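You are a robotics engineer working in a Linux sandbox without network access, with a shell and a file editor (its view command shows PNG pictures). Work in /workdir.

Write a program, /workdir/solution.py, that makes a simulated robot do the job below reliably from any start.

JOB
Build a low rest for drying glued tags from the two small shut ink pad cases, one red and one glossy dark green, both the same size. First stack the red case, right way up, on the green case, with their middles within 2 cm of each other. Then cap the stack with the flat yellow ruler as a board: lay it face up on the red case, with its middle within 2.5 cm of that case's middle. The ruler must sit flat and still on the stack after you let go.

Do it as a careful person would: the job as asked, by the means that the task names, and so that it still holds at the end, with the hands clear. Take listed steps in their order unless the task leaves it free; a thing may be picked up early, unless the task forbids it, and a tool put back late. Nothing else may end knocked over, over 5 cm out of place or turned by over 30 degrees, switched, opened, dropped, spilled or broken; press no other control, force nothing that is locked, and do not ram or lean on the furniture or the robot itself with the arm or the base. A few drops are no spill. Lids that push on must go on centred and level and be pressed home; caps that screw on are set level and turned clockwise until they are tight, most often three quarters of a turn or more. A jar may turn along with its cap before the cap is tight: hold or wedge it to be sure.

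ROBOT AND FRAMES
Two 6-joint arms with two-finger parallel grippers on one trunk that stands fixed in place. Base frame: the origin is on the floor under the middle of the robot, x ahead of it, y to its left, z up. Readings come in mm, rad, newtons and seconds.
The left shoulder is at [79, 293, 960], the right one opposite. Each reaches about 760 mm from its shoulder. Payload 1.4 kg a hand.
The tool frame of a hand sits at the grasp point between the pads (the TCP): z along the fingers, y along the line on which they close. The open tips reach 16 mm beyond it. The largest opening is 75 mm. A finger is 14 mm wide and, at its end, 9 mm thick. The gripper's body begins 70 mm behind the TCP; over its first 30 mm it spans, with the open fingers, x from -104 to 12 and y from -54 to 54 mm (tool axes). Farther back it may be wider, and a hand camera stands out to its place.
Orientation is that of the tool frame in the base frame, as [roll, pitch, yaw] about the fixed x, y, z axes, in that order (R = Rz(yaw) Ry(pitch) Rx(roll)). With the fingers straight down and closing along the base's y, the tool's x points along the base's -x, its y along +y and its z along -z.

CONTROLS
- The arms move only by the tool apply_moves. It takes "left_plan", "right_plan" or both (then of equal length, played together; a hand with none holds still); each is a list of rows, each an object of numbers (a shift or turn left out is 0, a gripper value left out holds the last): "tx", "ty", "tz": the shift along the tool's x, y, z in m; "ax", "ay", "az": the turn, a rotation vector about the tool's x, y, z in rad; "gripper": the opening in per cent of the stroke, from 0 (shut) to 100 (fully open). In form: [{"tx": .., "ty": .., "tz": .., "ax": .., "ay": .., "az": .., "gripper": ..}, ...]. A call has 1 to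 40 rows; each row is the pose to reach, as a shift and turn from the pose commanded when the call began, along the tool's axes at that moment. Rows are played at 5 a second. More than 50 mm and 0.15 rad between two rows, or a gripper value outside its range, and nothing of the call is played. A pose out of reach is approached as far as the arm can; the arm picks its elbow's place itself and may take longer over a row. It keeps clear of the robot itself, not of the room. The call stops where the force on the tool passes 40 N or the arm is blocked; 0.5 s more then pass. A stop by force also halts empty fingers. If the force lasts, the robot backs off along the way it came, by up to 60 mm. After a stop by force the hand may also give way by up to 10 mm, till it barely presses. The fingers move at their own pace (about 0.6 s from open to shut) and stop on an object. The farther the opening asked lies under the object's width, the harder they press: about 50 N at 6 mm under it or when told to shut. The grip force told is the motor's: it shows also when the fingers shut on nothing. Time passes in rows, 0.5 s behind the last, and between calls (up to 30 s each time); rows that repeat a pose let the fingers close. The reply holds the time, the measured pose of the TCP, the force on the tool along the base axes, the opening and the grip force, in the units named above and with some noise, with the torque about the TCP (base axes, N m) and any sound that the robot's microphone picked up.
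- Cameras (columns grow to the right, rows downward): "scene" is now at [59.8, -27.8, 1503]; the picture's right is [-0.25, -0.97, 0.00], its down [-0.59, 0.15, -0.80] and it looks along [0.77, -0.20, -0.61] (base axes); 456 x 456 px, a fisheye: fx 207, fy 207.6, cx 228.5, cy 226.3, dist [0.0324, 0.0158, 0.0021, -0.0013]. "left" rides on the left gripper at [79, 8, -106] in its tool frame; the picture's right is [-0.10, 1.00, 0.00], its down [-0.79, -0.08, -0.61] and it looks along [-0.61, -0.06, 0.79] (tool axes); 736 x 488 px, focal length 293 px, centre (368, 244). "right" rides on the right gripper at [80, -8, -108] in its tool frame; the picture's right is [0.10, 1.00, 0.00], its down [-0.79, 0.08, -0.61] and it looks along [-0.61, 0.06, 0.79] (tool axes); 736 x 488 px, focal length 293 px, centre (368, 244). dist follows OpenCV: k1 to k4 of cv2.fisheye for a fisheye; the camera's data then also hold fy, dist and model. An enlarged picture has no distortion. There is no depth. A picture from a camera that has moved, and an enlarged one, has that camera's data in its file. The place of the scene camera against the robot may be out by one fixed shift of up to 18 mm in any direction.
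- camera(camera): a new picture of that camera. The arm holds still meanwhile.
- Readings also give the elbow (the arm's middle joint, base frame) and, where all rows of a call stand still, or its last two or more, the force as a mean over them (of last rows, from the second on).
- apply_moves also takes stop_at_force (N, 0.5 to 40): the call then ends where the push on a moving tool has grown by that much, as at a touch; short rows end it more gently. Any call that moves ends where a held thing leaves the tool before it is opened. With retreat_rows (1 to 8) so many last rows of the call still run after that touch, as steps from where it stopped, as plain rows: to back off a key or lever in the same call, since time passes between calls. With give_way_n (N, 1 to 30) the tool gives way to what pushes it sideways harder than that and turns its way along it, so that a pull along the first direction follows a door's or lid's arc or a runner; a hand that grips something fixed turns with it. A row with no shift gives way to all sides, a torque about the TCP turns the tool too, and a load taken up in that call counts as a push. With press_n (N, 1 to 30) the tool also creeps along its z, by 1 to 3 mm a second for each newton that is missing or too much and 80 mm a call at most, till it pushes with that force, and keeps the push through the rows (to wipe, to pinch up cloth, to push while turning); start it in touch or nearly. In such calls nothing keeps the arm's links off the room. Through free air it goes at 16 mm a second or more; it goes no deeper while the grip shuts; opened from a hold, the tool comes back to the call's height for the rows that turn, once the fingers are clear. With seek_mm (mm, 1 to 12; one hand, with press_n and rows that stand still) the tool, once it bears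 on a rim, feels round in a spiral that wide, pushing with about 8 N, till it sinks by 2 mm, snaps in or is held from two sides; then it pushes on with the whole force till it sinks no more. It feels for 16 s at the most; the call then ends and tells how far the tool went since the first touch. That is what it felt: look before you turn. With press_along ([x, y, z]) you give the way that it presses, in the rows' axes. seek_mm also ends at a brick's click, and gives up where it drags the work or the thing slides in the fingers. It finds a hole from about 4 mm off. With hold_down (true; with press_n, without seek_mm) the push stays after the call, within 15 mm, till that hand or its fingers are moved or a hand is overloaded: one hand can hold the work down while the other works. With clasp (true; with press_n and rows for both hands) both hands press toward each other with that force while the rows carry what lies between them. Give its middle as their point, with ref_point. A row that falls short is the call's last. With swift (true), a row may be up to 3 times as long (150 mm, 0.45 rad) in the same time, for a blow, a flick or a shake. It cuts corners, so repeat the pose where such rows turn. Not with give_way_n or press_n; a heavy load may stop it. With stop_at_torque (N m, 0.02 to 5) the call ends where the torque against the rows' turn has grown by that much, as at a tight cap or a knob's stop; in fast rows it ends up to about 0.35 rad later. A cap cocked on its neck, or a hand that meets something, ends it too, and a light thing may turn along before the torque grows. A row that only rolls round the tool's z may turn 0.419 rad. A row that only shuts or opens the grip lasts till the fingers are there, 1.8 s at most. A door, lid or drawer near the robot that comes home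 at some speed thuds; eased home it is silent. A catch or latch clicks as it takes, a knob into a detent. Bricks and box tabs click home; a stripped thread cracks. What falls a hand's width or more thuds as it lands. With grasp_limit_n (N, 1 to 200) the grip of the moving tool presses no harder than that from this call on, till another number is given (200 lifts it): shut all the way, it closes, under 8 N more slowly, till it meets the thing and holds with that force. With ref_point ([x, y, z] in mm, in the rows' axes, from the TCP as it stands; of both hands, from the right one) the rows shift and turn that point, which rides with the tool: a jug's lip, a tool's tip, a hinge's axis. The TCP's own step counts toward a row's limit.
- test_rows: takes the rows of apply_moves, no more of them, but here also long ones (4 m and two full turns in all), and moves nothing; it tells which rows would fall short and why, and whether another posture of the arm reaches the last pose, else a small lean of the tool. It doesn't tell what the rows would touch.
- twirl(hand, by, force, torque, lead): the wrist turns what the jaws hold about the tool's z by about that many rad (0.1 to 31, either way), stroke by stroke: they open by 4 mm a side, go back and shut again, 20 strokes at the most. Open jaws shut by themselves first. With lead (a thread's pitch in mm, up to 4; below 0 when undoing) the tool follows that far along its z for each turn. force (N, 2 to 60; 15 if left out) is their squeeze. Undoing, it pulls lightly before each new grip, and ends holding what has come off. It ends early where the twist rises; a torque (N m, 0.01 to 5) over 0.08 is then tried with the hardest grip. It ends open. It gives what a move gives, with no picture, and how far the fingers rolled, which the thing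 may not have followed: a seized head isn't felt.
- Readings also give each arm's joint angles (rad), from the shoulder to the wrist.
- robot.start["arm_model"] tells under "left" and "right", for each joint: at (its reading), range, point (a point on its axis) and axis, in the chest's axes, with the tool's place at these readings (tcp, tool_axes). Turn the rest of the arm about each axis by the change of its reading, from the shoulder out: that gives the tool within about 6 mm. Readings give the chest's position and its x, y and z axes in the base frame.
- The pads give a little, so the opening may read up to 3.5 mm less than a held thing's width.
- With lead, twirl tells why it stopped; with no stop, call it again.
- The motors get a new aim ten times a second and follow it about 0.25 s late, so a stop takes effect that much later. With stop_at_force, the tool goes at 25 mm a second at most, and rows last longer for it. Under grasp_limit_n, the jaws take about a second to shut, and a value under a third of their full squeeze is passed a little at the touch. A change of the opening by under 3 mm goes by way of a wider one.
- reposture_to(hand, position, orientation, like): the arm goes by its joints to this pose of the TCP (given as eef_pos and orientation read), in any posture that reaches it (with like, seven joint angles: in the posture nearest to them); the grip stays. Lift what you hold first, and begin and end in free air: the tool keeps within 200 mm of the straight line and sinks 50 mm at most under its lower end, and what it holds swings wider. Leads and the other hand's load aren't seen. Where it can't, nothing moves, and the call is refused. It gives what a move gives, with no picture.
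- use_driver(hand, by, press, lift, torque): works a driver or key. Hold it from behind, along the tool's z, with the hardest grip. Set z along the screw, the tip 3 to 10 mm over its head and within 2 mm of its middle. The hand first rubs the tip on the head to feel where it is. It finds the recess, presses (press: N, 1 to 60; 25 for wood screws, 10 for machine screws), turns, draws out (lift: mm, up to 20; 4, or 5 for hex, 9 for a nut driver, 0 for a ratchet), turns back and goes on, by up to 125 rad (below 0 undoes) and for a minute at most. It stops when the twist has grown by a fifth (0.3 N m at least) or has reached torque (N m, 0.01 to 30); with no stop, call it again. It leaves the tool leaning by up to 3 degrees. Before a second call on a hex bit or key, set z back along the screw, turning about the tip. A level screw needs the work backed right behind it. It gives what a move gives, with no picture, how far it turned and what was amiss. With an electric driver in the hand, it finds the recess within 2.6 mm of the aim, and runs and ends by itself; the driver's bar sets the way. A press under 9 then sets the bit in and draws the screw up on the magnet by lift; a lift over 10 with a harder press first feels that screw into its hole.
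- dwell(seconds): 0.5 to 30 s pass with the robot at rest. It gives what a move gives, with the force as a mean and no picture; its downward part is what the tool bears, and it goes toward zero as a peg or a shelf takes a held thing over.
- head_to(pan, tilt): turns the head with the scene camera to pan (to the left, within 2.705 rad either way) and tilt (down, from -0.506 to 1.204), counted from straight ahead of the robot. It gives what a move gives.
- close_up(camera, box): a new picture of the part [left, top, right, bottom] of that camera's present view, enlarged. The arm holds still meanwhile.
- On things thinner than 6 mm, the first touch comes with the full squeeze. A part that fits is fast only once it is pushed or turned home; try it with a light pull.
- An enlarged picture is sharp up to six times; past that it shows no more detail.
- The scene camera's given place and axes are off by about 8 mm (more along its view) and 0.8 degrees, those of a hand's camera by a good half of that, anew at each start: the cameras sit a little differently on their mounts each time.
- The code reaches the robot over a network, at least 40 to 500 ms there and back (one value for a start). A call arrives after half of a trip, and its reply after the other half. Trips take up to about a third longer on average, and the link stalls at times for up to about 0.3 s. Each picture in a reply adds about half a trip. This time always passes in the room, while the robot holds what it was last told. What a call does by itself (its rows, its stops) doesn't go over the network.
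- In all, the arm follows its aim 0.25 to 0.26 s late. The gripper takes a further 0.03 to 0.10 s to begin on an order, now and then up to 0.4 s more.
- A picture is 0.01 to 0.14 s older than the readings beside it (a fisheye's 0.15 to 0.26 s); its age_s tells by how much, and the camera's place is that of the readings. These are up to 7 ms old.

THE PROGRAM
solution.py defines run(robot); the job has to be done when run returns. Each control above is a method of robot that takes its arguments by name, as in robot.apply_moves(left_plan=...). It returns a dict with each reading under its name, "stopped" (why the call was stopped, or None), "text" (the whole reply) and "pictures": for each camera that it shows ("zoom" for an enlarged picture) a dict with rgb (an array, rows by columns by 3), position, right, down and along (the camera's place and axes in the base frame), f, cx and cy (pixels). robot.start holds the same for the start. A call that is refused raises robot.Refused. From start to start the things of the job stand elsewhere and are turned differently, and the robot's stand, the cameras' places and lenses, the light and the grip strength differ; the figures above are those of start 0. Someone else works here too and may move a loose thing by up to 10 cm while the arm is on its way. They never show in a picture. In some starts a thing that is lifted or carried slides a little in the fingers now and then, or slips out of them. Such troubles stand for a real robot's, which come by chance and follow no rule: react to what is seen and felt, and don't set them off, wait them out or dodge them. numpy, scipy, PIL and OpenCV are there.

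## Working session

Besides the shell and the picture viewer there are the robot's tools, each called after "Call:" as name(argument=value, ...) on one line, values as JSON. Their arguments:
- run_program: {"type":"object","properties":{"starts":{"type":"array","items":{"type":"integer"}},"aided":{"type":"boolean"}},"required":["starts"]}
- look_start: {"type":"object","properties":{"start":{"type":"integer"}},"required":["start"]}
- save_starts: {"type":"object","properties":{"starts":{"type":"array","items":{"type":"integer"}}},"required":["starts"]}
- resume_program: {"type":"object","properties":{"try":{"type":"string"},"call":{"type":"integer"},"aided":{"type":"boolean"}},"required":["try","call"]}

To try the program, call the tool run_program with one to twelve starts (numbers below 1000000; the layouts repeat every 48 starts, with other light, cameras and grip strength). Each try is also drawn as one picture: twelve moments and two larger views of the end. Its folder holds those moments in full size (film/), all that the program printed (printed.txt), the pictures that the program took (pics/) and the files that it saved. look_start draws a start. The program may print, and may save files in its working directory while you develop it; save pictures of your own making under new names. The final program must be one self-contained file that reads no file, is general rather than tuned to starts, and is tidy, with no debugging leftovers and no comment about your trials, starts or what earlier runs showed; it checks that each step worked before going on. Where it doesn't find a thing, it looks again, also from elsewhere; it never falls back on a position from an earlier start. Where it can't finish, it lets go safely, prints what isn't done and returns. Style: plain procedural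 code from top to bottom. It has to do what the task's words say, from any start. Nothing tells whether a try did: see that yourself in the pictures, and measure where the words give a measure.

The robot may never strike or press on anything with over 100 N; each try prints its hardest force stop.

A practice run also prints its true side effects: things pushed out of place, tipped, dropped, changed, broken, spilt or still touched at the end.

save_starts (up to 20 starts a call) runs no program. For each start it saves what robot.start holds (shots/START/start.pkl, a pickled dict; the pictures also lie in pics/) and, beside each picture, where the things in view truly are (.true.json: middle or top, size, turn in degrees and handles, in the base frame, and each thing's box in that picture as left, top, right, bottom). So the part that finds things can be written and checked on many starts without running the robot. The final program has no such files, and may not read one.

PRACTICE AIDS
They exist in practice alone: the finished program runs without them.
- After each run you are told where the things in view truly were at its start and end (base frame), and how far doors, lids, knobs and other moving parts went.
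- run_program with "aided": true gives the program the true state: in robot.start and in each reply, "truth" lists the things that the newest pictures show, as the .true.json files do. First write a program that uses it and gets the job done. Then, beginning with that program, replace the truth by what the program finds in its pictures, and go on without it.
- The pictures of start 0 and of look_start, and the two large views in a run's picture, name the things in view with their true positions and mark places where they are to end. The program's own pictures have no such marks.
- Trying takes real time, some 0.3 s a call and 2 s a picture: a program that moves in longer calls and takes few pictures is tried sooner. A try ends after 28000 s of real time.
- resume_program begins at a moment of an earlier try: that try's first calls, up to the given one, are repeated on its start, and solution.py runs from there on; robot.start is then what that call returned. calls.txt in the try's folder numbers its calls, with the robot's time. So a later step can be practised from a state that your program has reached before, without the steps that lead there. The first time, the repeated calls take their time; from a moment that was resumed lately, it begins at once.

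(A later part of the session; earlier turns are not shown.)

View /workdir/pics/h0.png

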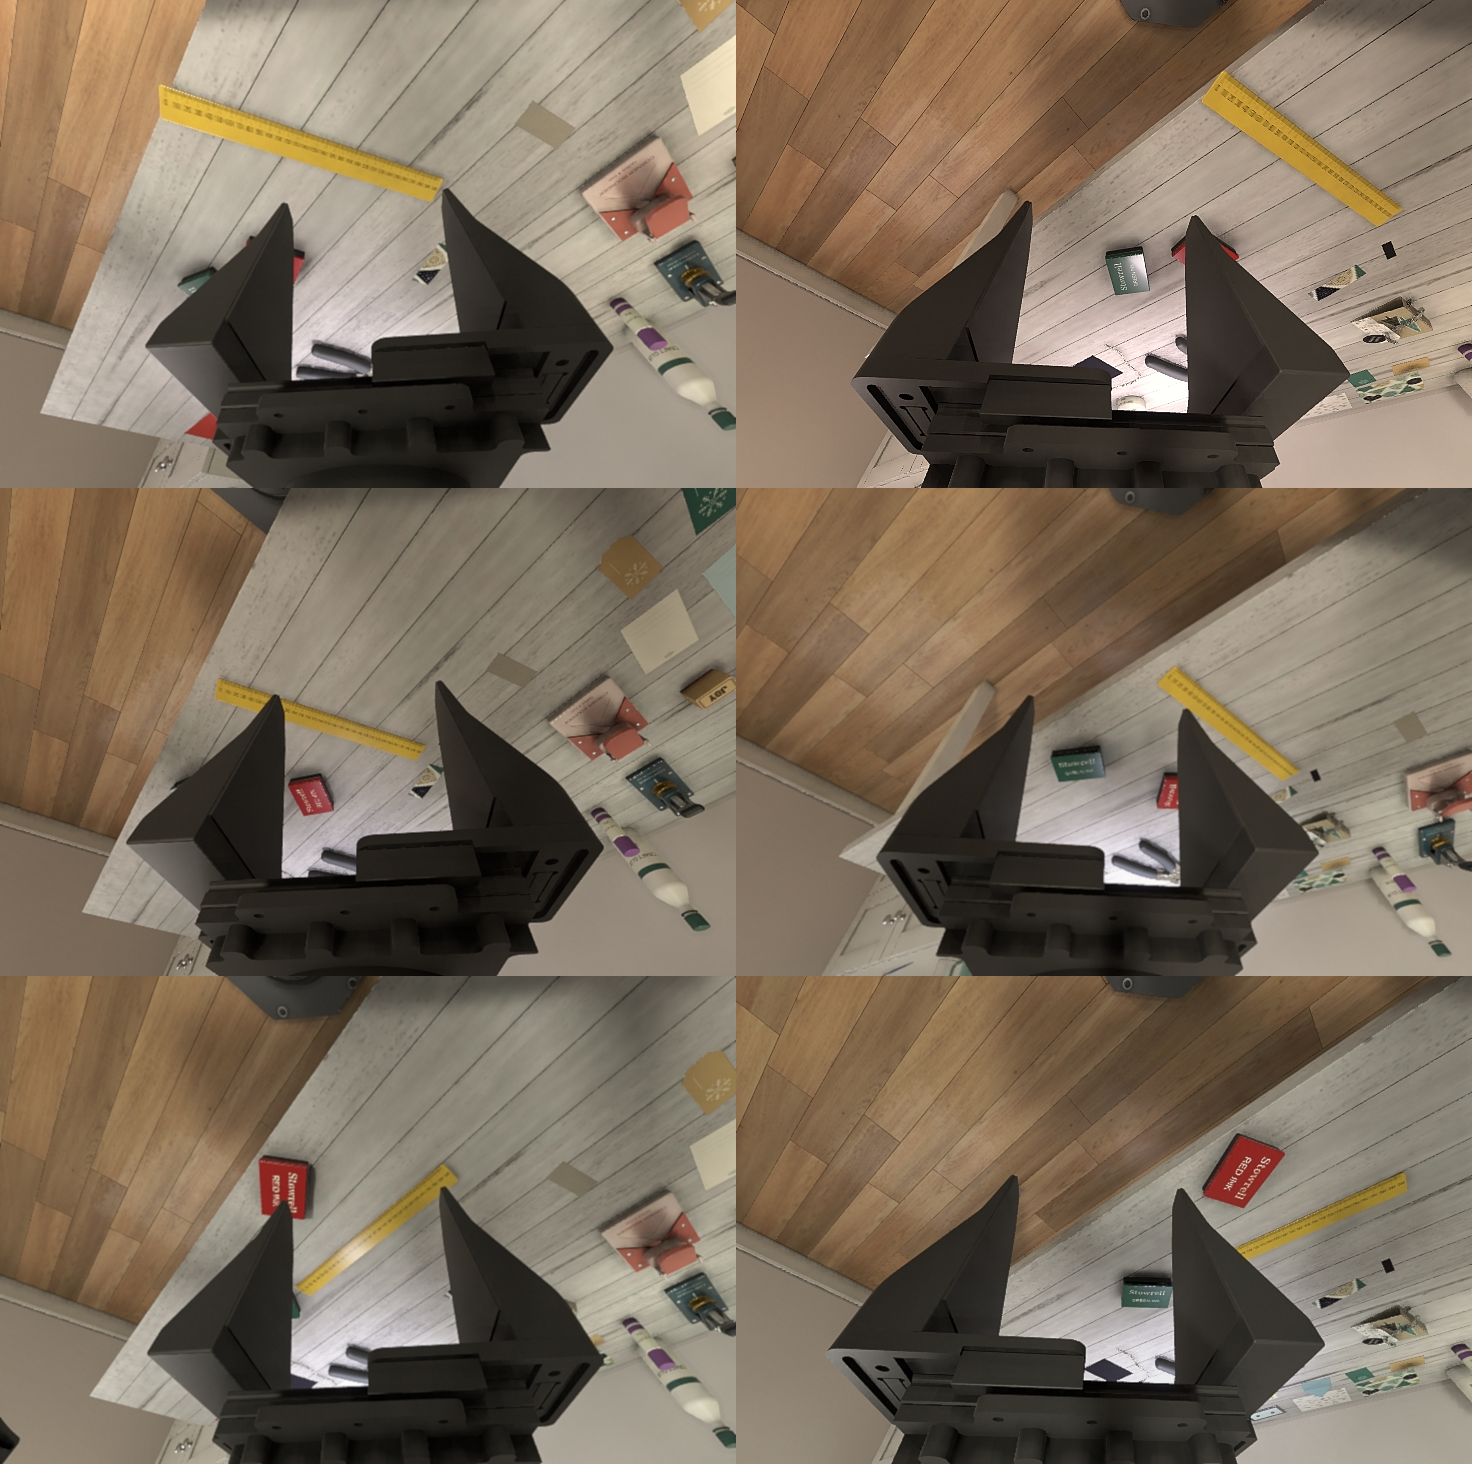

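```bash
mkdir -p /workdir/dev; cd /workdir; cat > dev/kin.py <<'E'
import numpy as np
from scipy.spatial.transform import Rotation as Rot
JI=[0,1,3,4,5,6]
def rot(axis,a):
    x,y,z=axis; c,s=np.cos(a),np.sin(a); C=1-c
    return np.array([[c+x*x*C,x*y*C-z*s,x*z*C+y*s],[y*x*C+z*s,c+y*y*C,y*z*C-x*s],[z*x*C-y*s,z*y*C+x*s,c+z*z*C]])
def arm_model(start,side):
    m=start['arm_model'][side]
    ax=np.array(m['axis'])[JI]; ax/=np.linalg.norm(ax,axis=1)[:,None]
    o=np.array(start['chest position'])
    U,_,Vt=np.linalg.svd(np.array(m['tool_axes']).T)
    return dict(q0=np.array(m['at'])[JI],lim=np.array(m['range'])[JI],pt=np.array(m['point'])[JI]+o,ax=ax,tcp=np.array(m['tcp'])+o,R=U@Vt)
def fk(m,q,jac=False):
    R=np.eye(3);t=np.zeros(3);P=[];A=[]
    for i in range(6):
        P.append(R@m['pt'][i]+t);A.append(R@m['ax'][i])
        Ri=rot(m['ax'][i],q[i]-m['q0'][i])
        t=t+R@(m['pt'][i]-Ri@m['pt'][i]);R=R@Ri
    p=R@m['tcp']+t;Rt=R@m['R']
    if not jac: return p,Rt
    P=np.array(P);A=np.array(A)
    return p,Rt,np.vstack([np.cross(A,p-P).T,A.T]),P
def ik(m,p,R,q=None,margin=0.0,elbow_min=0.26):
    lo=m['lim'][:,0]+margin;hi=m['lim'][:,1]-margin;lo[2]=elbow_min
    if q is None:
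        d=p-m['pt'][0]; q=np.array([np.arctan2(d[1],d[0])*m['ax'][0][2],0.8,1.3,0.8,1.57,0.])
        _,R0=fk(m,q); v=Rot.from_matrix(R0.T@R).as_rotvec(); 
        _,_,J,_=fk(m,q,True); q[5]=np.clip(v[2]*(J[3:,5]@R0[:,2]),lo[5],hi[5])
    q=q.copy()
    for it in range(60):
        pp,RR,J,_=fk(m,q,True)
        e=np.r_[p-pp,200*Rot.from_matrix(R@RR.T).as_rotvec()];J[3:]*=200
        if np.linalg.norm(e)<0.3: break
        dq=np.linalg.solve(J.T@J+25*np.eye(6),J.T@e)
        dq*=min(1,0.4/np.abs(dq).max())
        q=np.clip(q+dq,lo,hi)
    return q,np.linalg.norm(e)
def tool_R(az,tilt):
    """fingers lean by tilt from straight down toward azimuth az; closing axis level"""
    f=np.array([np.cos(az),np.sin(az),0]);y=np.array([-f[1],f[0],0]);z=f*np.sin(tilt)+np.array([0,0,-np.cos(tilt)])
    return np.column_stack([np.cross(y,z),y,z])
E
cat > dev/reach.py <<'E'
import pickle,numpy as np
from kin import *
st=pickle.load(open('../shots/0/start.pkl','rb'))
m=arm_model(st,'right')
for q in ([0,0,0,0,np.pi/2,0],[0,np.pi/2,0,0,np.pi/2,0]):
    p,R,J,P=fk(m,np.array(q),True); print(P.round(1),p.round(1),R.round(2))
for z in (790,):
  print('z',z,' max distance from shoulder axis; rows tilt, cols az rel')
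  azs=(0,20,40,60,80,100,120,140)
  print('   ',azs)
  for t in (-50,-35,-20,0,10,20,30,35,40,45,50,55,60):
    row=[]
    for a in azs:
        best=0
        for r in range(800,300,-5):
            q,e=ik(m,np.array([60+r,-300,z]),tool_R(np.radians(a),np.radians(t)),elbow_min=0.35)
            if e<1: best=r;break
        row.append(best)
    print(t,row)
E
cd dev; time python3 reach.py
```

```text
[[  60.  -300.   918.9]
 [  80.  -300.   959.8]
 [  80.  -299.9 1223.8]
 [  19.9 -300.  1468.8]
 [ -19.6 -300.  1542.8]
 [  19.9 -300.  1578.1]] [  63.9 -300.  1709.2] [[ 1.  0. -0.]
 [-0.  1. -0.]
 [ 0.  0.  1.]]
[[  60.  -300.   918.9]
 [  80.  -300.   959.8]
 [ 343.9 -299.9  959.8]
 [ 589.  -300.  1019.9]
 [ 663.  -300.  1059.3]
 [ 698.3 -299.9 1019.8]] [ 829.3 -299.9  975.9] [[ 0. -0.  1.]
 [-0.  1.  0.]
 [-1. -0.  0.]]
z 790  max distance from shoulder axis; rows tilt, cols az rel
    (0, 20, 40, 60, 80, 100, 120, 140)
-50 [0, 0, 0, 340, 430, 525, 615, 0]
-35 [320, 330, 355, 405, 470, 535, 605, 0]
-20 [395, 405, 425, 455, 495, 540, 585, 0]
0 [485, 485, 495, 505, 520, 535, 550, 0]
10 [525, 525, 525, 525, 525, 530, 350, 0]
20 [570, 565, 560, 550, 535, 520, 0, 0]
30 [610, 605, 590, 570, 540, 505, 0, 0]
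35 [630, 625, 605, 575, 540, 500, 0, 0]
40 [650, 645, 625, 585, 540, 490, 0, 0]
45 [670, 665, 640, 595, 540, 475, 0, 0]
50 [690, 680, 650, 605, 540, 0, 0, 0]
55 [705, 695, 665, 610, 535, 0, 0, 0]
60 [720, 710, 680, 620, 535, 0, 0, 0]
real	3m45.115s
user	3m44.000s
sys	0m0.256s
```

```bash
cd /workdir; cat > dev/base.py <<'E'
import numpy as np, pickle, cv2
from scipy.spatial.transform import Rotation as Rot
LOG=[]
def tool_R(az,tilt):
    f=np.array([np.cos(az),np.sin(az),0]);y=np.array([-f[1],f[0],0]);z=f*np.sin(tilt)+np.array([0,0,-np.cos(tilt)])
    return np.column_stack([np.cross(y,z),y,z])
def pose(r,s): return np.array(r[s+'_eef_pos']),Rot.from_euler('xyz',r[s+'_orientation']).as_matrix()
class S: pass
def init(robot):
    S.robot=robot;S.r=robot.start;S.cmd={s:pose(robot.start,s) for s in('left','right')}
    LOG.append(('start',robot.start))
def call(name,tag='',**k):
    r=getattr(S.robot,name)(**k); LOG.append((name+':'+tag,r))
    if 'left_eef_pos' in r: S.r=r
    return r
def rows(s,p,R,n=None,grip=None,step=35):
    p0,R0=S.cmd[s];d=R0.T@(p-p0);v=Rot.from_matrix(R0.T@R).as_rotvec()
    if n is None: n=int(max(np.linalg.norm(d)/step,np.linalg.norm(v)/0.11))+1
    out=[]
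    for i in range(1,n+1):
        a=i/n;r=dict(zip(('tx','ty','tz','ax','ay','az'),map(float,np.r_[d*a/1000,v*a])))
        if grip is not None:r['gripper']=grip
        out.append(r)
    return out
def go(s,p,R,grip=None,hold=2,step=35,**k):
    p=np.array(p,float);pl=rows(s,p,R,grip=grip,step=step);pl+= [pl[-1]]*hold
    r=call('apply_moves',**{s+'_plan':pl},**k);S.cmd[s]=(p,R)
    pm,Rm=pose(r,s)
    print(s,'cmd',p.round(0),'err',(pm-p).round(1),np.degrees(Rot.from_matrix(R.T@Rm).as_rotvec()).round(1),'F',r[s+'_contact_force'],'w',r[s+'_gripper_width'],r['stopped'],list(r['pictures']),'t',r['time_s'])
    return r
def project(c,P):
    d=np.atleast_2d(P)-c['position'];x,y,z=d@c['right'],d@c['down'],d@c['along']
    if c.get('model')=='fisheye':
        rr=np.hypot(x,y);th=np.arctan2(rr,z);k=c['dist'];td=th*(1+k[0]*th**2+k[1]*th**4+k[2]*th**6+k[3]*th**8)
        return np.c_[c['cx']+c['f']*td*x/rr,c['cy']+c['fy']*td*y/rr]
    return np.c_[c['cx']+c['f']*x/z,c['cy']+c['f']*y/z]
def save():
    pickle.dump(LOG,open('log.pkl','wb'))
def truth(r):
    t=r['truth'];return t['things'] if isinstance(t,dict) else t
E
cat > dev/e1.py <<'E'
def run(robot):
    init(robot)
    print(type(robot.start['truth']),str(robot.start['truth'])[:300])
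    print([k for k in robot.start])
    go('left',[300,430,1020],tool_R(0.3,0))
    go('right',[280,-480,1000],tool_R(-0.3,0))
    r=call('head_to',pan=0.0,tilt=0.95);print(list(r),list(r['pictures']))
    r=call('camera',camera='scene');c=r['pictures']['scene'];print(r['text'])
    T=truth(r)
    u=project(c,[560,0,760])[0]
    r=call('close_up',camera='scene',box=[int(u[0]-110),int(u[1]-90),int(u[0]+110),int(u[1]+90)]);print(r['text'],{k:(v if k!='rgb' else v.shape) for k,v in r['pictures']['zoom'].items()})
    for t in T:
        if t['name'] in('ink pad','ruler'):
            u=project(c,t['centre'])[0]
            r=call('close_up',camera='scene',box=[int(u[0]-38),int(u[1]-38),int(u[0]+38),int(u[1]+38)]);print({k:(v if k!='rgb' else v.shape) for k,v in r['pictures']['zoom'].items()})
    red=[t for t in T if t['name']=='red ink pad lid'][0]
    p=np.array(red['centre'])
    for az,tl,h in((0.87,0.6,120),(0.87,0.6,60)):
        R=tool_R(az,tl);go('right',p+[0,0,h],R)
        r=call('camera',camera='right')
    r=call('close_up',camera='right',box=[250,50,490,250]);print({k:(v if k!='rgb' else v.shape) for k,v in r['pictures']['zoom'].items()})
    go('left',[330,200,930],tool_R(-1.0,0.5))
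    r=call('camera',camera='left')
    u=project(r['pictures']['left'],p+[-60,-60,110])[0]
    r=call('close_up',camera='left',box=[int(max(0,u[0]-130)),int(max(0,u[1]-130)),int(u[0]+130),int(u[1]+130)])
    r=call('camera',camera='scene')
    save()
E
cat dev/base.py dev/e1.py > solution.py
```

```text
(no output)
```

Call:
run_program(starts=[0], aided=true)

```text
start 0: the program crashed; ended at 10 s after 8 calls; force stops 0; side effects: none; picture: runs/003_start0/film.png
truly, at the start (base frame, mm): ink pad middle [483.0, 45.0, 768.0], turned -40.0 degrees; ink pad middle [704.0, -59.0, 768.0], turned 44.0 degrees; ruler middle [530.0, 107.0, 761.0], turned 136.0 degrees; red ink pad lid middle [482.0, 43.0, 778.0], turned to -0.0 degrees (shut 0.0, open 150.0); card scrap middle [445.0, 325.0, 760.0], turned -31.0 degrees; black card strip middle [564.0, 246.0, 760.0]; gift tag middle [336.0, 435.0, 760.0], turned 53.0 degrees; patterned paper strip middle [637.0, 210.0, 761.0]; gift tag middle [276.0, 488.0, 760.0], turned 40.0 degrees; corner rounder lever middle [552.0, 474.0, 809.0], turned to -0.0 degrees (shut 0.0, open 16.0); journal card middle [421.0, 506.0, 760.0], turned -49.0 degrees; corner rounder middle [541.0, 463.0, 783.0], turned -45.0 degrees; white chenille tie middle [663.0, 348.0, 763.0]; white chenille tie middle [690.0, 358.0, 777.0]; green ink pad lid middle [706.0, -61.0, 778.0], turned to -0.0 degrees (shut 0.0, open 150.0); finished flipbook cover middle [703.0, 358.0, 772.0], turned to -0.0 degrees (shut 0.0, open 160.0)
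truly, at the end (base frame, mm): ink pad middle [483.0, 45.0, 768.0], turned -40.0 degrees; ink pad middle [704.0, -59.0, 768.0], turned 44.0 degrees; ruler middle [530.0, 107.0, 761.0], turned 136.0 degrees; gift tag middle [336.0, 435.0, 760.0], turned 53.0 degrees; gift tag middle [276.0, 488.0, 760.0], turned 40.0 degrees; journal card middle [421.0, 506.0, 760.0], turned -49.0 degrees; gift tag middle [226.0, 552.0, 760.0], turned 57.0 degrees; journal card middle [357.0, 576.0, 760.0], turned -40.0 degrees; card scrap middle [445.0, 325.0, 760.0], turned -31.0 degrees; corner rounder lever middle [552.0, 474.0, 809.0], turned to -0.0 degrees (shut 0.0, open 16.0); journal card middle [283.0, 636.0, 760.0], turned -52.0 degrees; corner rounder middle [541.0, 463.0, 783.0], turned -45.0 degrees; rubber stamp middle [502.0, 594.0, 773.0], turned -41.0 degrees; rubber stamp middle [449.0, 647.0, 773.0], turned -50.0 degrees; black card strip middle [564.0, 246.0, 760.0]; pencil middle [400.0, 774.0, 764.0], turned 47.0 degrees
truly, parts that move: red ink pad lid turns from 0 (shut) to 150 (open) degrees: -0 at the start, -0 to -0 on the way, -0 at the end; corner rounder lever turns from 0 (shut) to 16 (open) degrees: -0 at the start, -0 to -0 on the way, -0 at the end; green ink pad lid turns from 0 (shut) to 150 (open) degrees: -0 at the start, -0 to -0 on the way, -0 at the end; finished flipbook cover turns from 0 (shut) to 160 (open) degrees: -0 at the start, -0 to -0 on the way, -0 at the end
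les', 'left_elbow', 'right_eef_pos', 'right_orientation', 'right_contact_force', 'right_torque', 'right_gripper_width', 'right_gripper_force', 'right_joint angles', 'right_elbow', 'chest position', 'chest axes', 'head pan, tilt', 'truth', 'pictures', 'arm_model']
left cmd [ 300.  430. 1020.] err [-0.6  0.1 -0.4] [-0.4  0.  -0.1] F [-2.7, -1.2, -2.8] w 74.7 None [] t 3.0
right cmd [ 280. -480. 1000.] err [-1.   0.  -0.1] [0.1 0.  0.1] F [-0.8, 0.5, -0.5] w 75.0 None [] t 6.1
['stopped', 'text', 'time_s', 'left_eef_pos', 'left_orientation', 'left_contact_force', 'left_torque', 'left_gripper_width', 'left_gripper_force', 'left_joint angles', 'left_elbow', 'right_eef_pos', 'right_orientation', 'right_contact_force', 'right_torque', 'right_gripper_width', 'right_gripper_force', 'right_joint angles', 'right_elbow', 'chest position', 'chest axes', 'head pan, tilt', 'truth', 'pictures'] []
taken
1.78 times; it has an f, cx and cy of its own {'position': array([4.3300e+01, 1.0000e-01, 1.4732e+03]), 'right': array([ 0.0014, -1.    ,  0.    ]), 'down': array([-0.8131, -0.0012, -0.5822]), 'along': array([ 5.822e-01,  8.000e-04, -8.131e-01]), 'f': 367.8, 'cx': 229.0, 'cy': 230.9, 'age_s': 0.207, 'rgb': (456, 456, 3)}
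{'position': array([4.3300e+01, 1.0000e-01, 1.4732e+03]), 'right': array([ 0.0014, -1.    ,  0.    ]), 'down': array([-0.8131, -0.0012, -0.5822]), 'along': array([ 5.822e-01,  8.000e-04, -8.131e-01]), 'f': 1203.6, 'cx': 298.1, 'cy': 150.4, 'age_s': 0.175, 'rgb': (456, 456, 3)}
{'position': array([4.3300e+01, 1.0000e-01, 1.4732e+03]), 'right': array([ 0.0014, -1.    ,  0.    ]), 'down': array([-0.8131, -0.0012, -0.5822]), 'along': array([ 5.822e-01,  8.000e-04, -8.131e-01]), 'f': 1188.6, 'cx': 151.4, 'cy': 393.2, 'age_s': 0.177, 'rgb': (456, 456, 3)}
{'position': array([4.3300e+01, 1.0000e-01, 1.4732e+03]), 'right': array([ 0.0014, -1.    ,  0.    ]), 'down': array([-0.8131, -0.0012, -0.5822]), 'along': array([ 5.822e-01,  8.000e-04, -8.131e-01]), 'f': 1196.0, 'cx': 382.4, 'cy': 205.4, 'age_s': 0.202, 'rgb': (456, 456, 3)}
Traceback (most recent call last):
  File "solution.py", line 56, in run
    red=[t for t in T if t['name']=='red ink pad lid'][0]
        ~~~~~~~~~~~~~~~~~~~~~~~~~~~~~~~~~~~~~~~~~~~~~~^^^
IndexError: list index out of range
```

```bash
cd /workdir; ls runs/003_start0 runs/003_start0/pics; cat runs/003_start0/calls.txt; head -c 600 runs/003_start0/printed.txt; python3 -c "
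from PIL import Image
import glob
f=sorted(glob.glob('runs/003_start0/pics/*.png'))[-4:]
W=Image.new('RGB',(456*2,456*2))
for i,n in enumerate(f): W.paste(Image.open(n),(456*(i%2),456*(i//2)))
W.save('pics/a.png')"
```

```text
runs/003_start0:
calls.txt
film
film.png
pics
printed.txt
solution.py

runs/003_start0/pics:
000_left.json
000_left.png
000_right.json
000_right.png
000_scene.json
000_scene.png
005_scene.json
005_scene.png
006_zoom.json
006_zoom.png
007_zoom.json
007_zoom.png
008_zoom.json
008_zoom.png
009_zoom.json
009_zoom.png
1 3.0 s apply_moves
2 6.1 s apply_moves
3 7.6 s head_to
4 7.9 s camera
5 8.4 s close_up
6 8.9 s close_up
7 9.4 s close_up
8 9.9 s close_up
<class 'list'> [{'name': 'ink pad', 'centre': [483.0, 45.0, 768.0], 'size': [78.0, 56.0, 16.0], 'yaw': -40.0, 'tilt': 0, 'foot_top_z': [760.0, 776.0]}, {'name': 'ink pad', 'centre': [704.0, -59.0, 768.0], 'size': [78.0, 56.0, 16.0], 'yaw': 44.0, 'tilt': 0, 'foot_top_z': [760.0, 776.0]}, {'name': 'ruler', 'centre':
['stopped', 'text', 'time_s', 'left_eef_pos', 'left_orientation', 'left_contact_force', 'left_torque', 'left_gripper_width', 'left_gripper_force', 'left_joint angles', 'left_elbow', 'right_eef_pos', 'right_orientation', 'right_contact_force', 'right_torque', 'right_gripper_width', 'r
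```

View /workdir/pics/a.png

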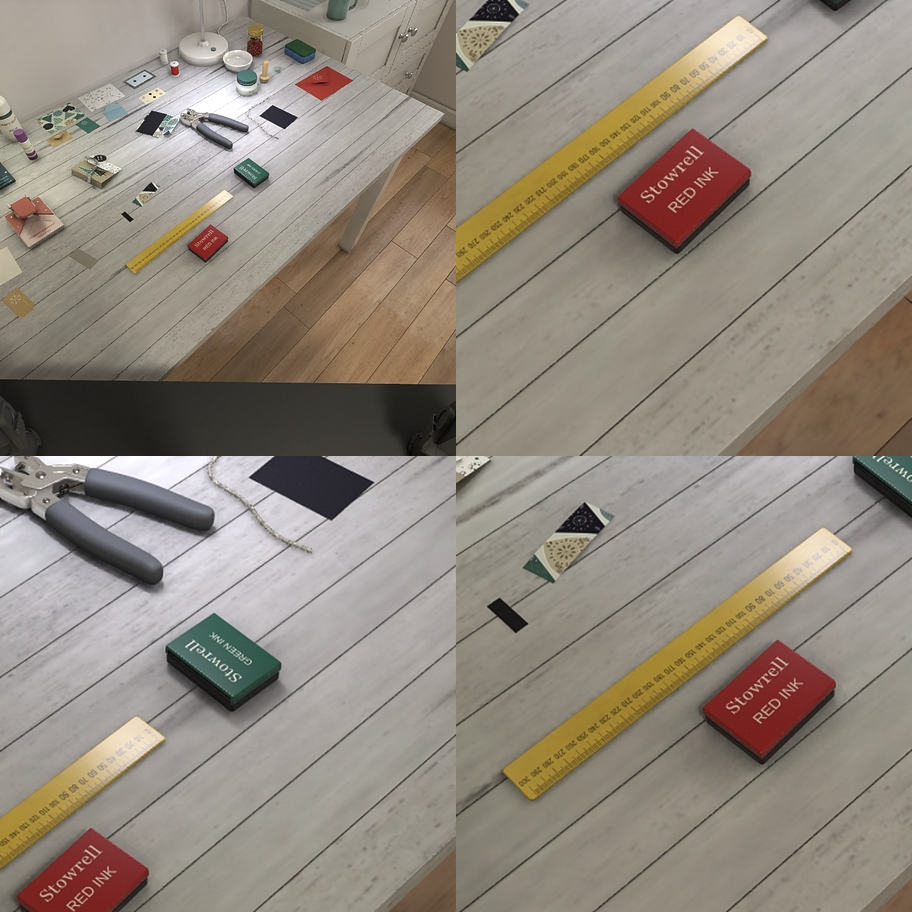

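```bash
cd /workdir; cat > dev/e1.py <<'E'
def run(robot):
    init(robot)
    go('left',[300,430,1020],tool_R(0.3,0))
    r=call('head_to',pan=0.0,tilt=0.95)
    p=np.array([483,45,770.])
    for az,tl,h in((0.87,0.6,120),(0.87,0.6,60)):
        R=tool_R(az,tl);go('right',p+[0,0,h],R)
        r=call('camera',camera='right')
    r=call('close_up',camera='right',box=[250,50,490,250]);print({k:(v if k!='rgb' else v.shape) for k,v in r['pictures']['zoom'].items()})
    go('left',[300,220,900],tool_R(-1.0,0.5))
    r=call('camera',camera='left')
    u=project(r['pictures']['left'],p+[-60,-70,90])[0]
    r=call('close_up',camera='left',box=[int(max(0,u[0]-150)),int(max(0,u[1]-100)),int(u[0]+150),int(u[1]+100)])
    r=call('camera',camera='scene')
    u=project(r['pictures']['scene'],p+[-60,-70,110])[0]
    r=call('close_up',camera='scene',box=[int(max(0,u[0]-50)),int(max(0,u[1]-50)),int(u[0]+50),int(u[1]+50)])
    save()
E
cat dev/base.py dev/e1.py > solution.py
```

```text
(no output)
```

Call:
run_program(starts=[0])

```text
start 0: the program ran to its end; ended at 17 s after 12 calls; force stops 0; side effects: none; picture: runs/004_start0/film.png
truly, at the start (base frame, mm): ink pad middle [483.0, 45.0, 768.0], turned -40.0 degrees; ink pad middle [704.0, -59.0, 768.0], turned 44.0 degrees; ruler middle [530.0, 107.0, 761.0], turned 136.0 degrees; red ink pad lid middle [482.0, 43.0, 778.0], turned to -0.0 degrees (shut 0.0, open 150.0); card scrap middle [445.0, 325.0, 760.0], turned -31.0 degrees; black card strip middle [564.0, 246.0, 760.0]; gift tag middle [336.0, 435.0, 760.0], turned 53.0 degrees; patterned paper strip middle [637.0, 210.0, 761.0]; gift tag middle [276.0, 488.0, 760.0], turned 40.0 degrees; corner rounder lever middle [552.0,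 474.0, 809.0], turned to -0.0 degrees (shut 0.0, open 16.0); journal card middle [421.0, 506.0, 760.0], turned -49.0 degrees; corner rounder middle [541.0, 463.0, 783.0], turned -45.0 degrees; white chenille tie middle [663.0, 348.0, 763.0]; white chenille tie middle [690.0, 358.0, 777.0]; green ink pad lid middle [706.0, -61.0, 778.0], turned to -0.0 degrees (shut 0.0, open 150.0); finished flipbook cover middle [703.0, 358.0, 772.0], turned to -0.0 degrees (shut 0.0, open 160.0)
truly, at the end (base frame, mm): ink pad middle [483.0, 45.0, 768.0], turned -40.0 degrees; ink pad middle [704.0, -59.0, 768.0], turned 44.0 degrees; ruler middle [530.0, 107.0, 761.0], turned 136.0 degrees; red ink pad lid middle [482.0, 43.0, 778.0], turned to -0.0 degrees (shut 0.0, open 150.0); black card strip middle [564.0, 246.0, 760.0]; card scrap middle [445.0, 325.0, 760.0], turned -31.0 degrees; patterned paper strip middle [637.0, 210.0, 761.0]; green ink pad lid middle [706.0, -61.0, 778.0], turned to -0.0 degrees (shut 0.0, open 150.0); gift tag middle [336.0, 435.0, 760.0], turned 53.0 degrees; gift tag middle [276.0, 488.0, 760.0], turned 40.0 degrees; journal card middle [421.0, 506.0, 760.0], turned -49.0 degrees; white chenille tie middle [663.0, 348.0, 763.0]; gift tag middle [226.0, 552.0, 760.0], turned 57.0 degrees; corner rounder middle [541.0, 463.0, 783.0], turned -45.0 degrees; white chenille tie middle [690.0, 358.0, 777.0]; journal card middle [357.0, 576.0, 760.0], turned -40.0 degrees
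truly, parts that move: red ink pad lid turns from 0 (shut) to 150 (open) degrees: -0 at the start, -0 to -0 on the way, -0 at the end; corner rounder lever turns from 0 (shut) to 16 (open) degrees: -0 at the start, -0 to -0 on the way, -0 at the end; green ink pad lid turns from 0 (shut) to 150 (open) degrees: -0 at the start, -0 to -0 on the way, -0 at the end; finished flipbook cover turns from 0 (shut) to 160 (open) degrees: -0 at the start, -0 to -0 on the way, -0 at the end
left cmd [ 300.  430. 1020.] err [-0.7  0.  -0.7] [-0.4 -0.3 -0.1] F [-2.4, -1.2, -2.8] w 74.7 None [] t 3.0
right cmd [483.  45. 890.] err [-1.  -3.2  2.9] [0.5 0.1 0.4] F [-4.0, -3.7, -1.0] w 75.0 None [] t 7.8
right cmd [483.  45. 830.] err [ 2.5 -0.8  7.2] [ 0.6 -0.6  0.3] F [-1.2, 0.1, 0.8] w 75.0 None [] t 10.0
{'position': array([408.8, -56.8, 878.9]), 'right': array([-0.8064,  0.588 , -0.0613]), 'down': array([0.1289, 0.276 , 0.9524]), 'along': array([ 0.577 ,  0.7603, -0.2984]), 'f': 714.2, 'cx': 363.1, 'cy': 473.4, 'age_s': 0.039, 'rgb': (488, 736, 3)}
left cmd [300. 220. 900.] err [0.2 1.6 1. ] [-0.2  0.3 -0.5] F [3.6, 0.0, 1.2] w 74.7 None [] t 14.9
```

```bash
cd /workdir; ls runs/004_start0 runs/004_start0/pics runs/004_start0/film; ls; python3 -c "
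from PIL import Image
import glob
f=sorted(glob.glob('runs/004_start0/pics/*.png'))[3:]
print(f)
f=[f[i] for i in (1,2,4,6)]
W=Image.new('RGB',(736*2,488*2))
for i,n in enumerate(f): W.paste(Image.open(n),(736*(i%2),488*(i//2)))
W.save('pics/a.png')"
```

```text
runs/004_start0:
calls.txt
film
film.png
log.pkl
pics
printed.txt
solution.py

runs/004_start0/film:
00_0s.png
01_0s.png
02_8s.png
03_8s.png
04_8s.png
05_15s.png
06_15s.png
07_16s.png
08_16s.png
09_16s.png
10_17s.png
11_17s.png

runs/004_start0/pics:
000_left.json
000_left.png
000_right.json
000_right.png
000_scene.json
000_scene.png
005_right.json
005_right.png
007_right.json
007_right.png
008_zoom.json
008_zoom.png
011_left.json
011_left.png
012_zoom.json
012_zoom.png
013_scene.json
013_scene.png
014_zoom.json
014_zoom.png
dev
pics
runs
shots
solution.py
start0
summ.py
['runs/004_start0/pics/005_right.png', 'runs/004_start0/pics/007_right.png', 'runs/004_start0/pics/008_zoom.png', 'runs/004_start0/pics/011_left.png', 'runs/004_start0/pics/012_zoom.png', 'runs/004_start0/pics/013_scene.png', 'runs/004_start0/pics/014_zoom.png']
```

View /workdir/pics/a.png

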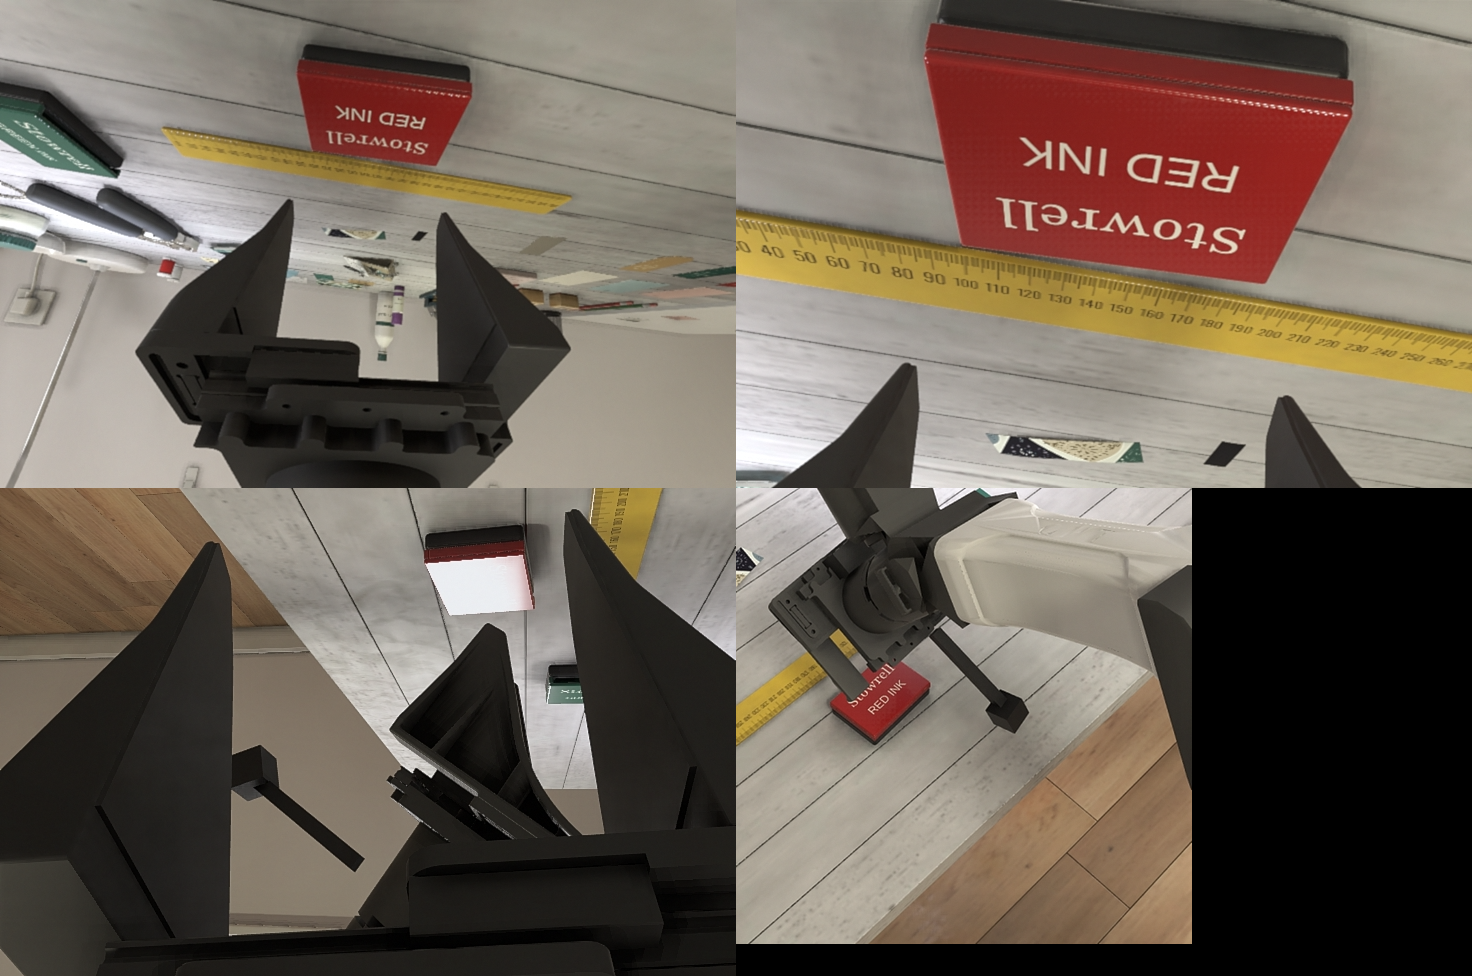

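```bash
cd /workdir; cat >> dev/base.py <<'E'
def ik(side,p,R):
    sg=1 if side=='left' else -1
    C=p-166.4*R[:,2]-44*R[:,0]-np.array([60,300*sg,960])
    a=np.arctan2(C[1],C[0]);f=np.array([np.cos(a),np.sin(a),0]);n=np.array([-f[1],f[0],0])
    z=R[:,2];pitch=np.arctan2(z@f,z[2])%(2*np.pi);yaw=np.arcsin(z@n)
    a5=np.cross(n,z);a5/=np.linalg.norm(a5)
    roll=np.arctan2(np.cross(a5,R[:,0])@z,a5@R[:,0])
    u=C@f-20-74*np.sin(pitch);w=C[2]-74*np.cos(pitch);D=np.hypot(u,w)
    c=(D*D-264**2-252.3**2)/(2*264*252.3)
    if abs(c)>1: return None
    e=np.arccos(c);q1=np.arctan2(u,w)-np.arctan2(252.3*np.sin(e),264+252.3*np.cos(e));q3=e+0.2403
    return np.array([-sg*a,q1,q3,pitch-q1-q3,yaw,roll])
def ok(side,p,R):
    q=ik(side,np.array(p,float),R)
    return q is not None and q[2]>0.45 and abs(q[3])<1.48 and abs(q[4])<1.4 and abs(q[5])<2.0 and -1.4<q[1]<2.0
E
cat > dev/t.py <<'E'
from base import *
L=pickle.load(open('../runs/004_start0/log.pkl','rb'))
for n,r in L:
    if n.startswith('apply') or n=='start':
        for s in('left','right'):
            print(s,ik(s,*pose(r,s)).round(3),r[s+'_joint angles'])
E
cd dev; python3 t.py | tail -6
cat > e2.py <<'E'
def zoom(s,c,P,half):
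    u=project(c,P)[0];h=half*2/3
    x=np.clip(u[0],half,736-half);y=np.clip(u[1],h,488-h)
    return call('close_up',camera=s,box=[int(x-half),int(y-h),int(x+half),int(y+h)])
def run(robot):
    init(robot)
    T=truth(robot.start)
    ruler=np.array([t for t in T if t['name']=='ruler'][0]['centre'])
    pads=[np.array(t['centre']) for t in T if t['name']=='ink pad']
    go('left',[300,430,1020],tool_R(0.3,0))
    go('right',[280,-480,1000],tool_R(-0.3,0))
    r=call('head_to',pan=0.0,tilt=0.95)
    r=call('camera',camera='scene');c=r['pictures']['scene']
    u=project(c,[560,0,760])[0]
    r=call('close_up',camera='scene',box=[int(u[0]-80),int(u[1]-80),int(u[0]+80),int(u[1]+80)])
    for P in pads+[ruler]:
        u=project(c,P)[0]
        r=call('close_up',camera='scene',box=[int(u[0]-38),int(u[1]-38),int(u[0]+38),int(u[1]+38)])
    rng=np.random.default_rng(1)
    for s in('right','left'):
        ps=[]
        while len(ps)<14:
            P=(pads+[ruler])[len(ps)%3]
            az=rng.uniform(-2,2);tl=rng.uniform(-0.3,0.8);R=tool_R(az,tl);h=rng.uniform(70,190)
            cam_dir=R@np.array([-0.61,0,0.79]);dn=R@np.array([-0.79,0,-0.61]);v=cam_dir-0.35*dn
            if v[2]>-0.35: continue
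            camz=760+h+(R@np.array([79,0,-122]))[2]
            p=P-v*(camz-770)/-v[2]-R@np.array([79,0,-106])
            if ok(s,p,R) and p[2]>830: ps.append((az,p,R,P))
        ps.sort(key=lambda t:t[0]*(1 if s=='right' else -1))
        for az,p,R,P in ps:
            go(s,p,R)
            r=call('camera',camera=s)
            zoom(s,r['pictures'][s],P,150)
        if s=='right': go('right',[280,-480,1000],tool_R(-0.3,0))
    save()
E
cat base.py e2.py > ../solution.py
```

```text
left [-0.467  0.172  1.48   1.483  0.007  0.165] [-0.468, 0.171, 0.0, 1.482, 1.482, 1.576, -0.166]
right [ 0.661  0.731  1.24   0.581  0.109 -0.166] [0.661, 0.73, 0.0, 1.241, 0.579, 1.461, -0.166]
left [-0.467  0.171  1.481  1.482  0.006  0.166] [-0.468, 0.171, 0.0, 1.482, 1.482, 1.576, -0.166]
right [ 0.66   0.799  1.354  0.387  0.11  -0.168] [0.661, 0.799, 0.0, 1.353, 0.387, 1.461, -0.168]
left [ 0.202 -0.241  2.37   0.651 -0.344  0.725] [0.202, -0.241, 0.0, 2.37, 0.649, 1.227, -0.723]
right [ 0.661  0.8    1.352  0.389  0.109 -0.167] [0.661, 0.799, 0.0, 1.354, 0.387, 1.463, -0.166]
```

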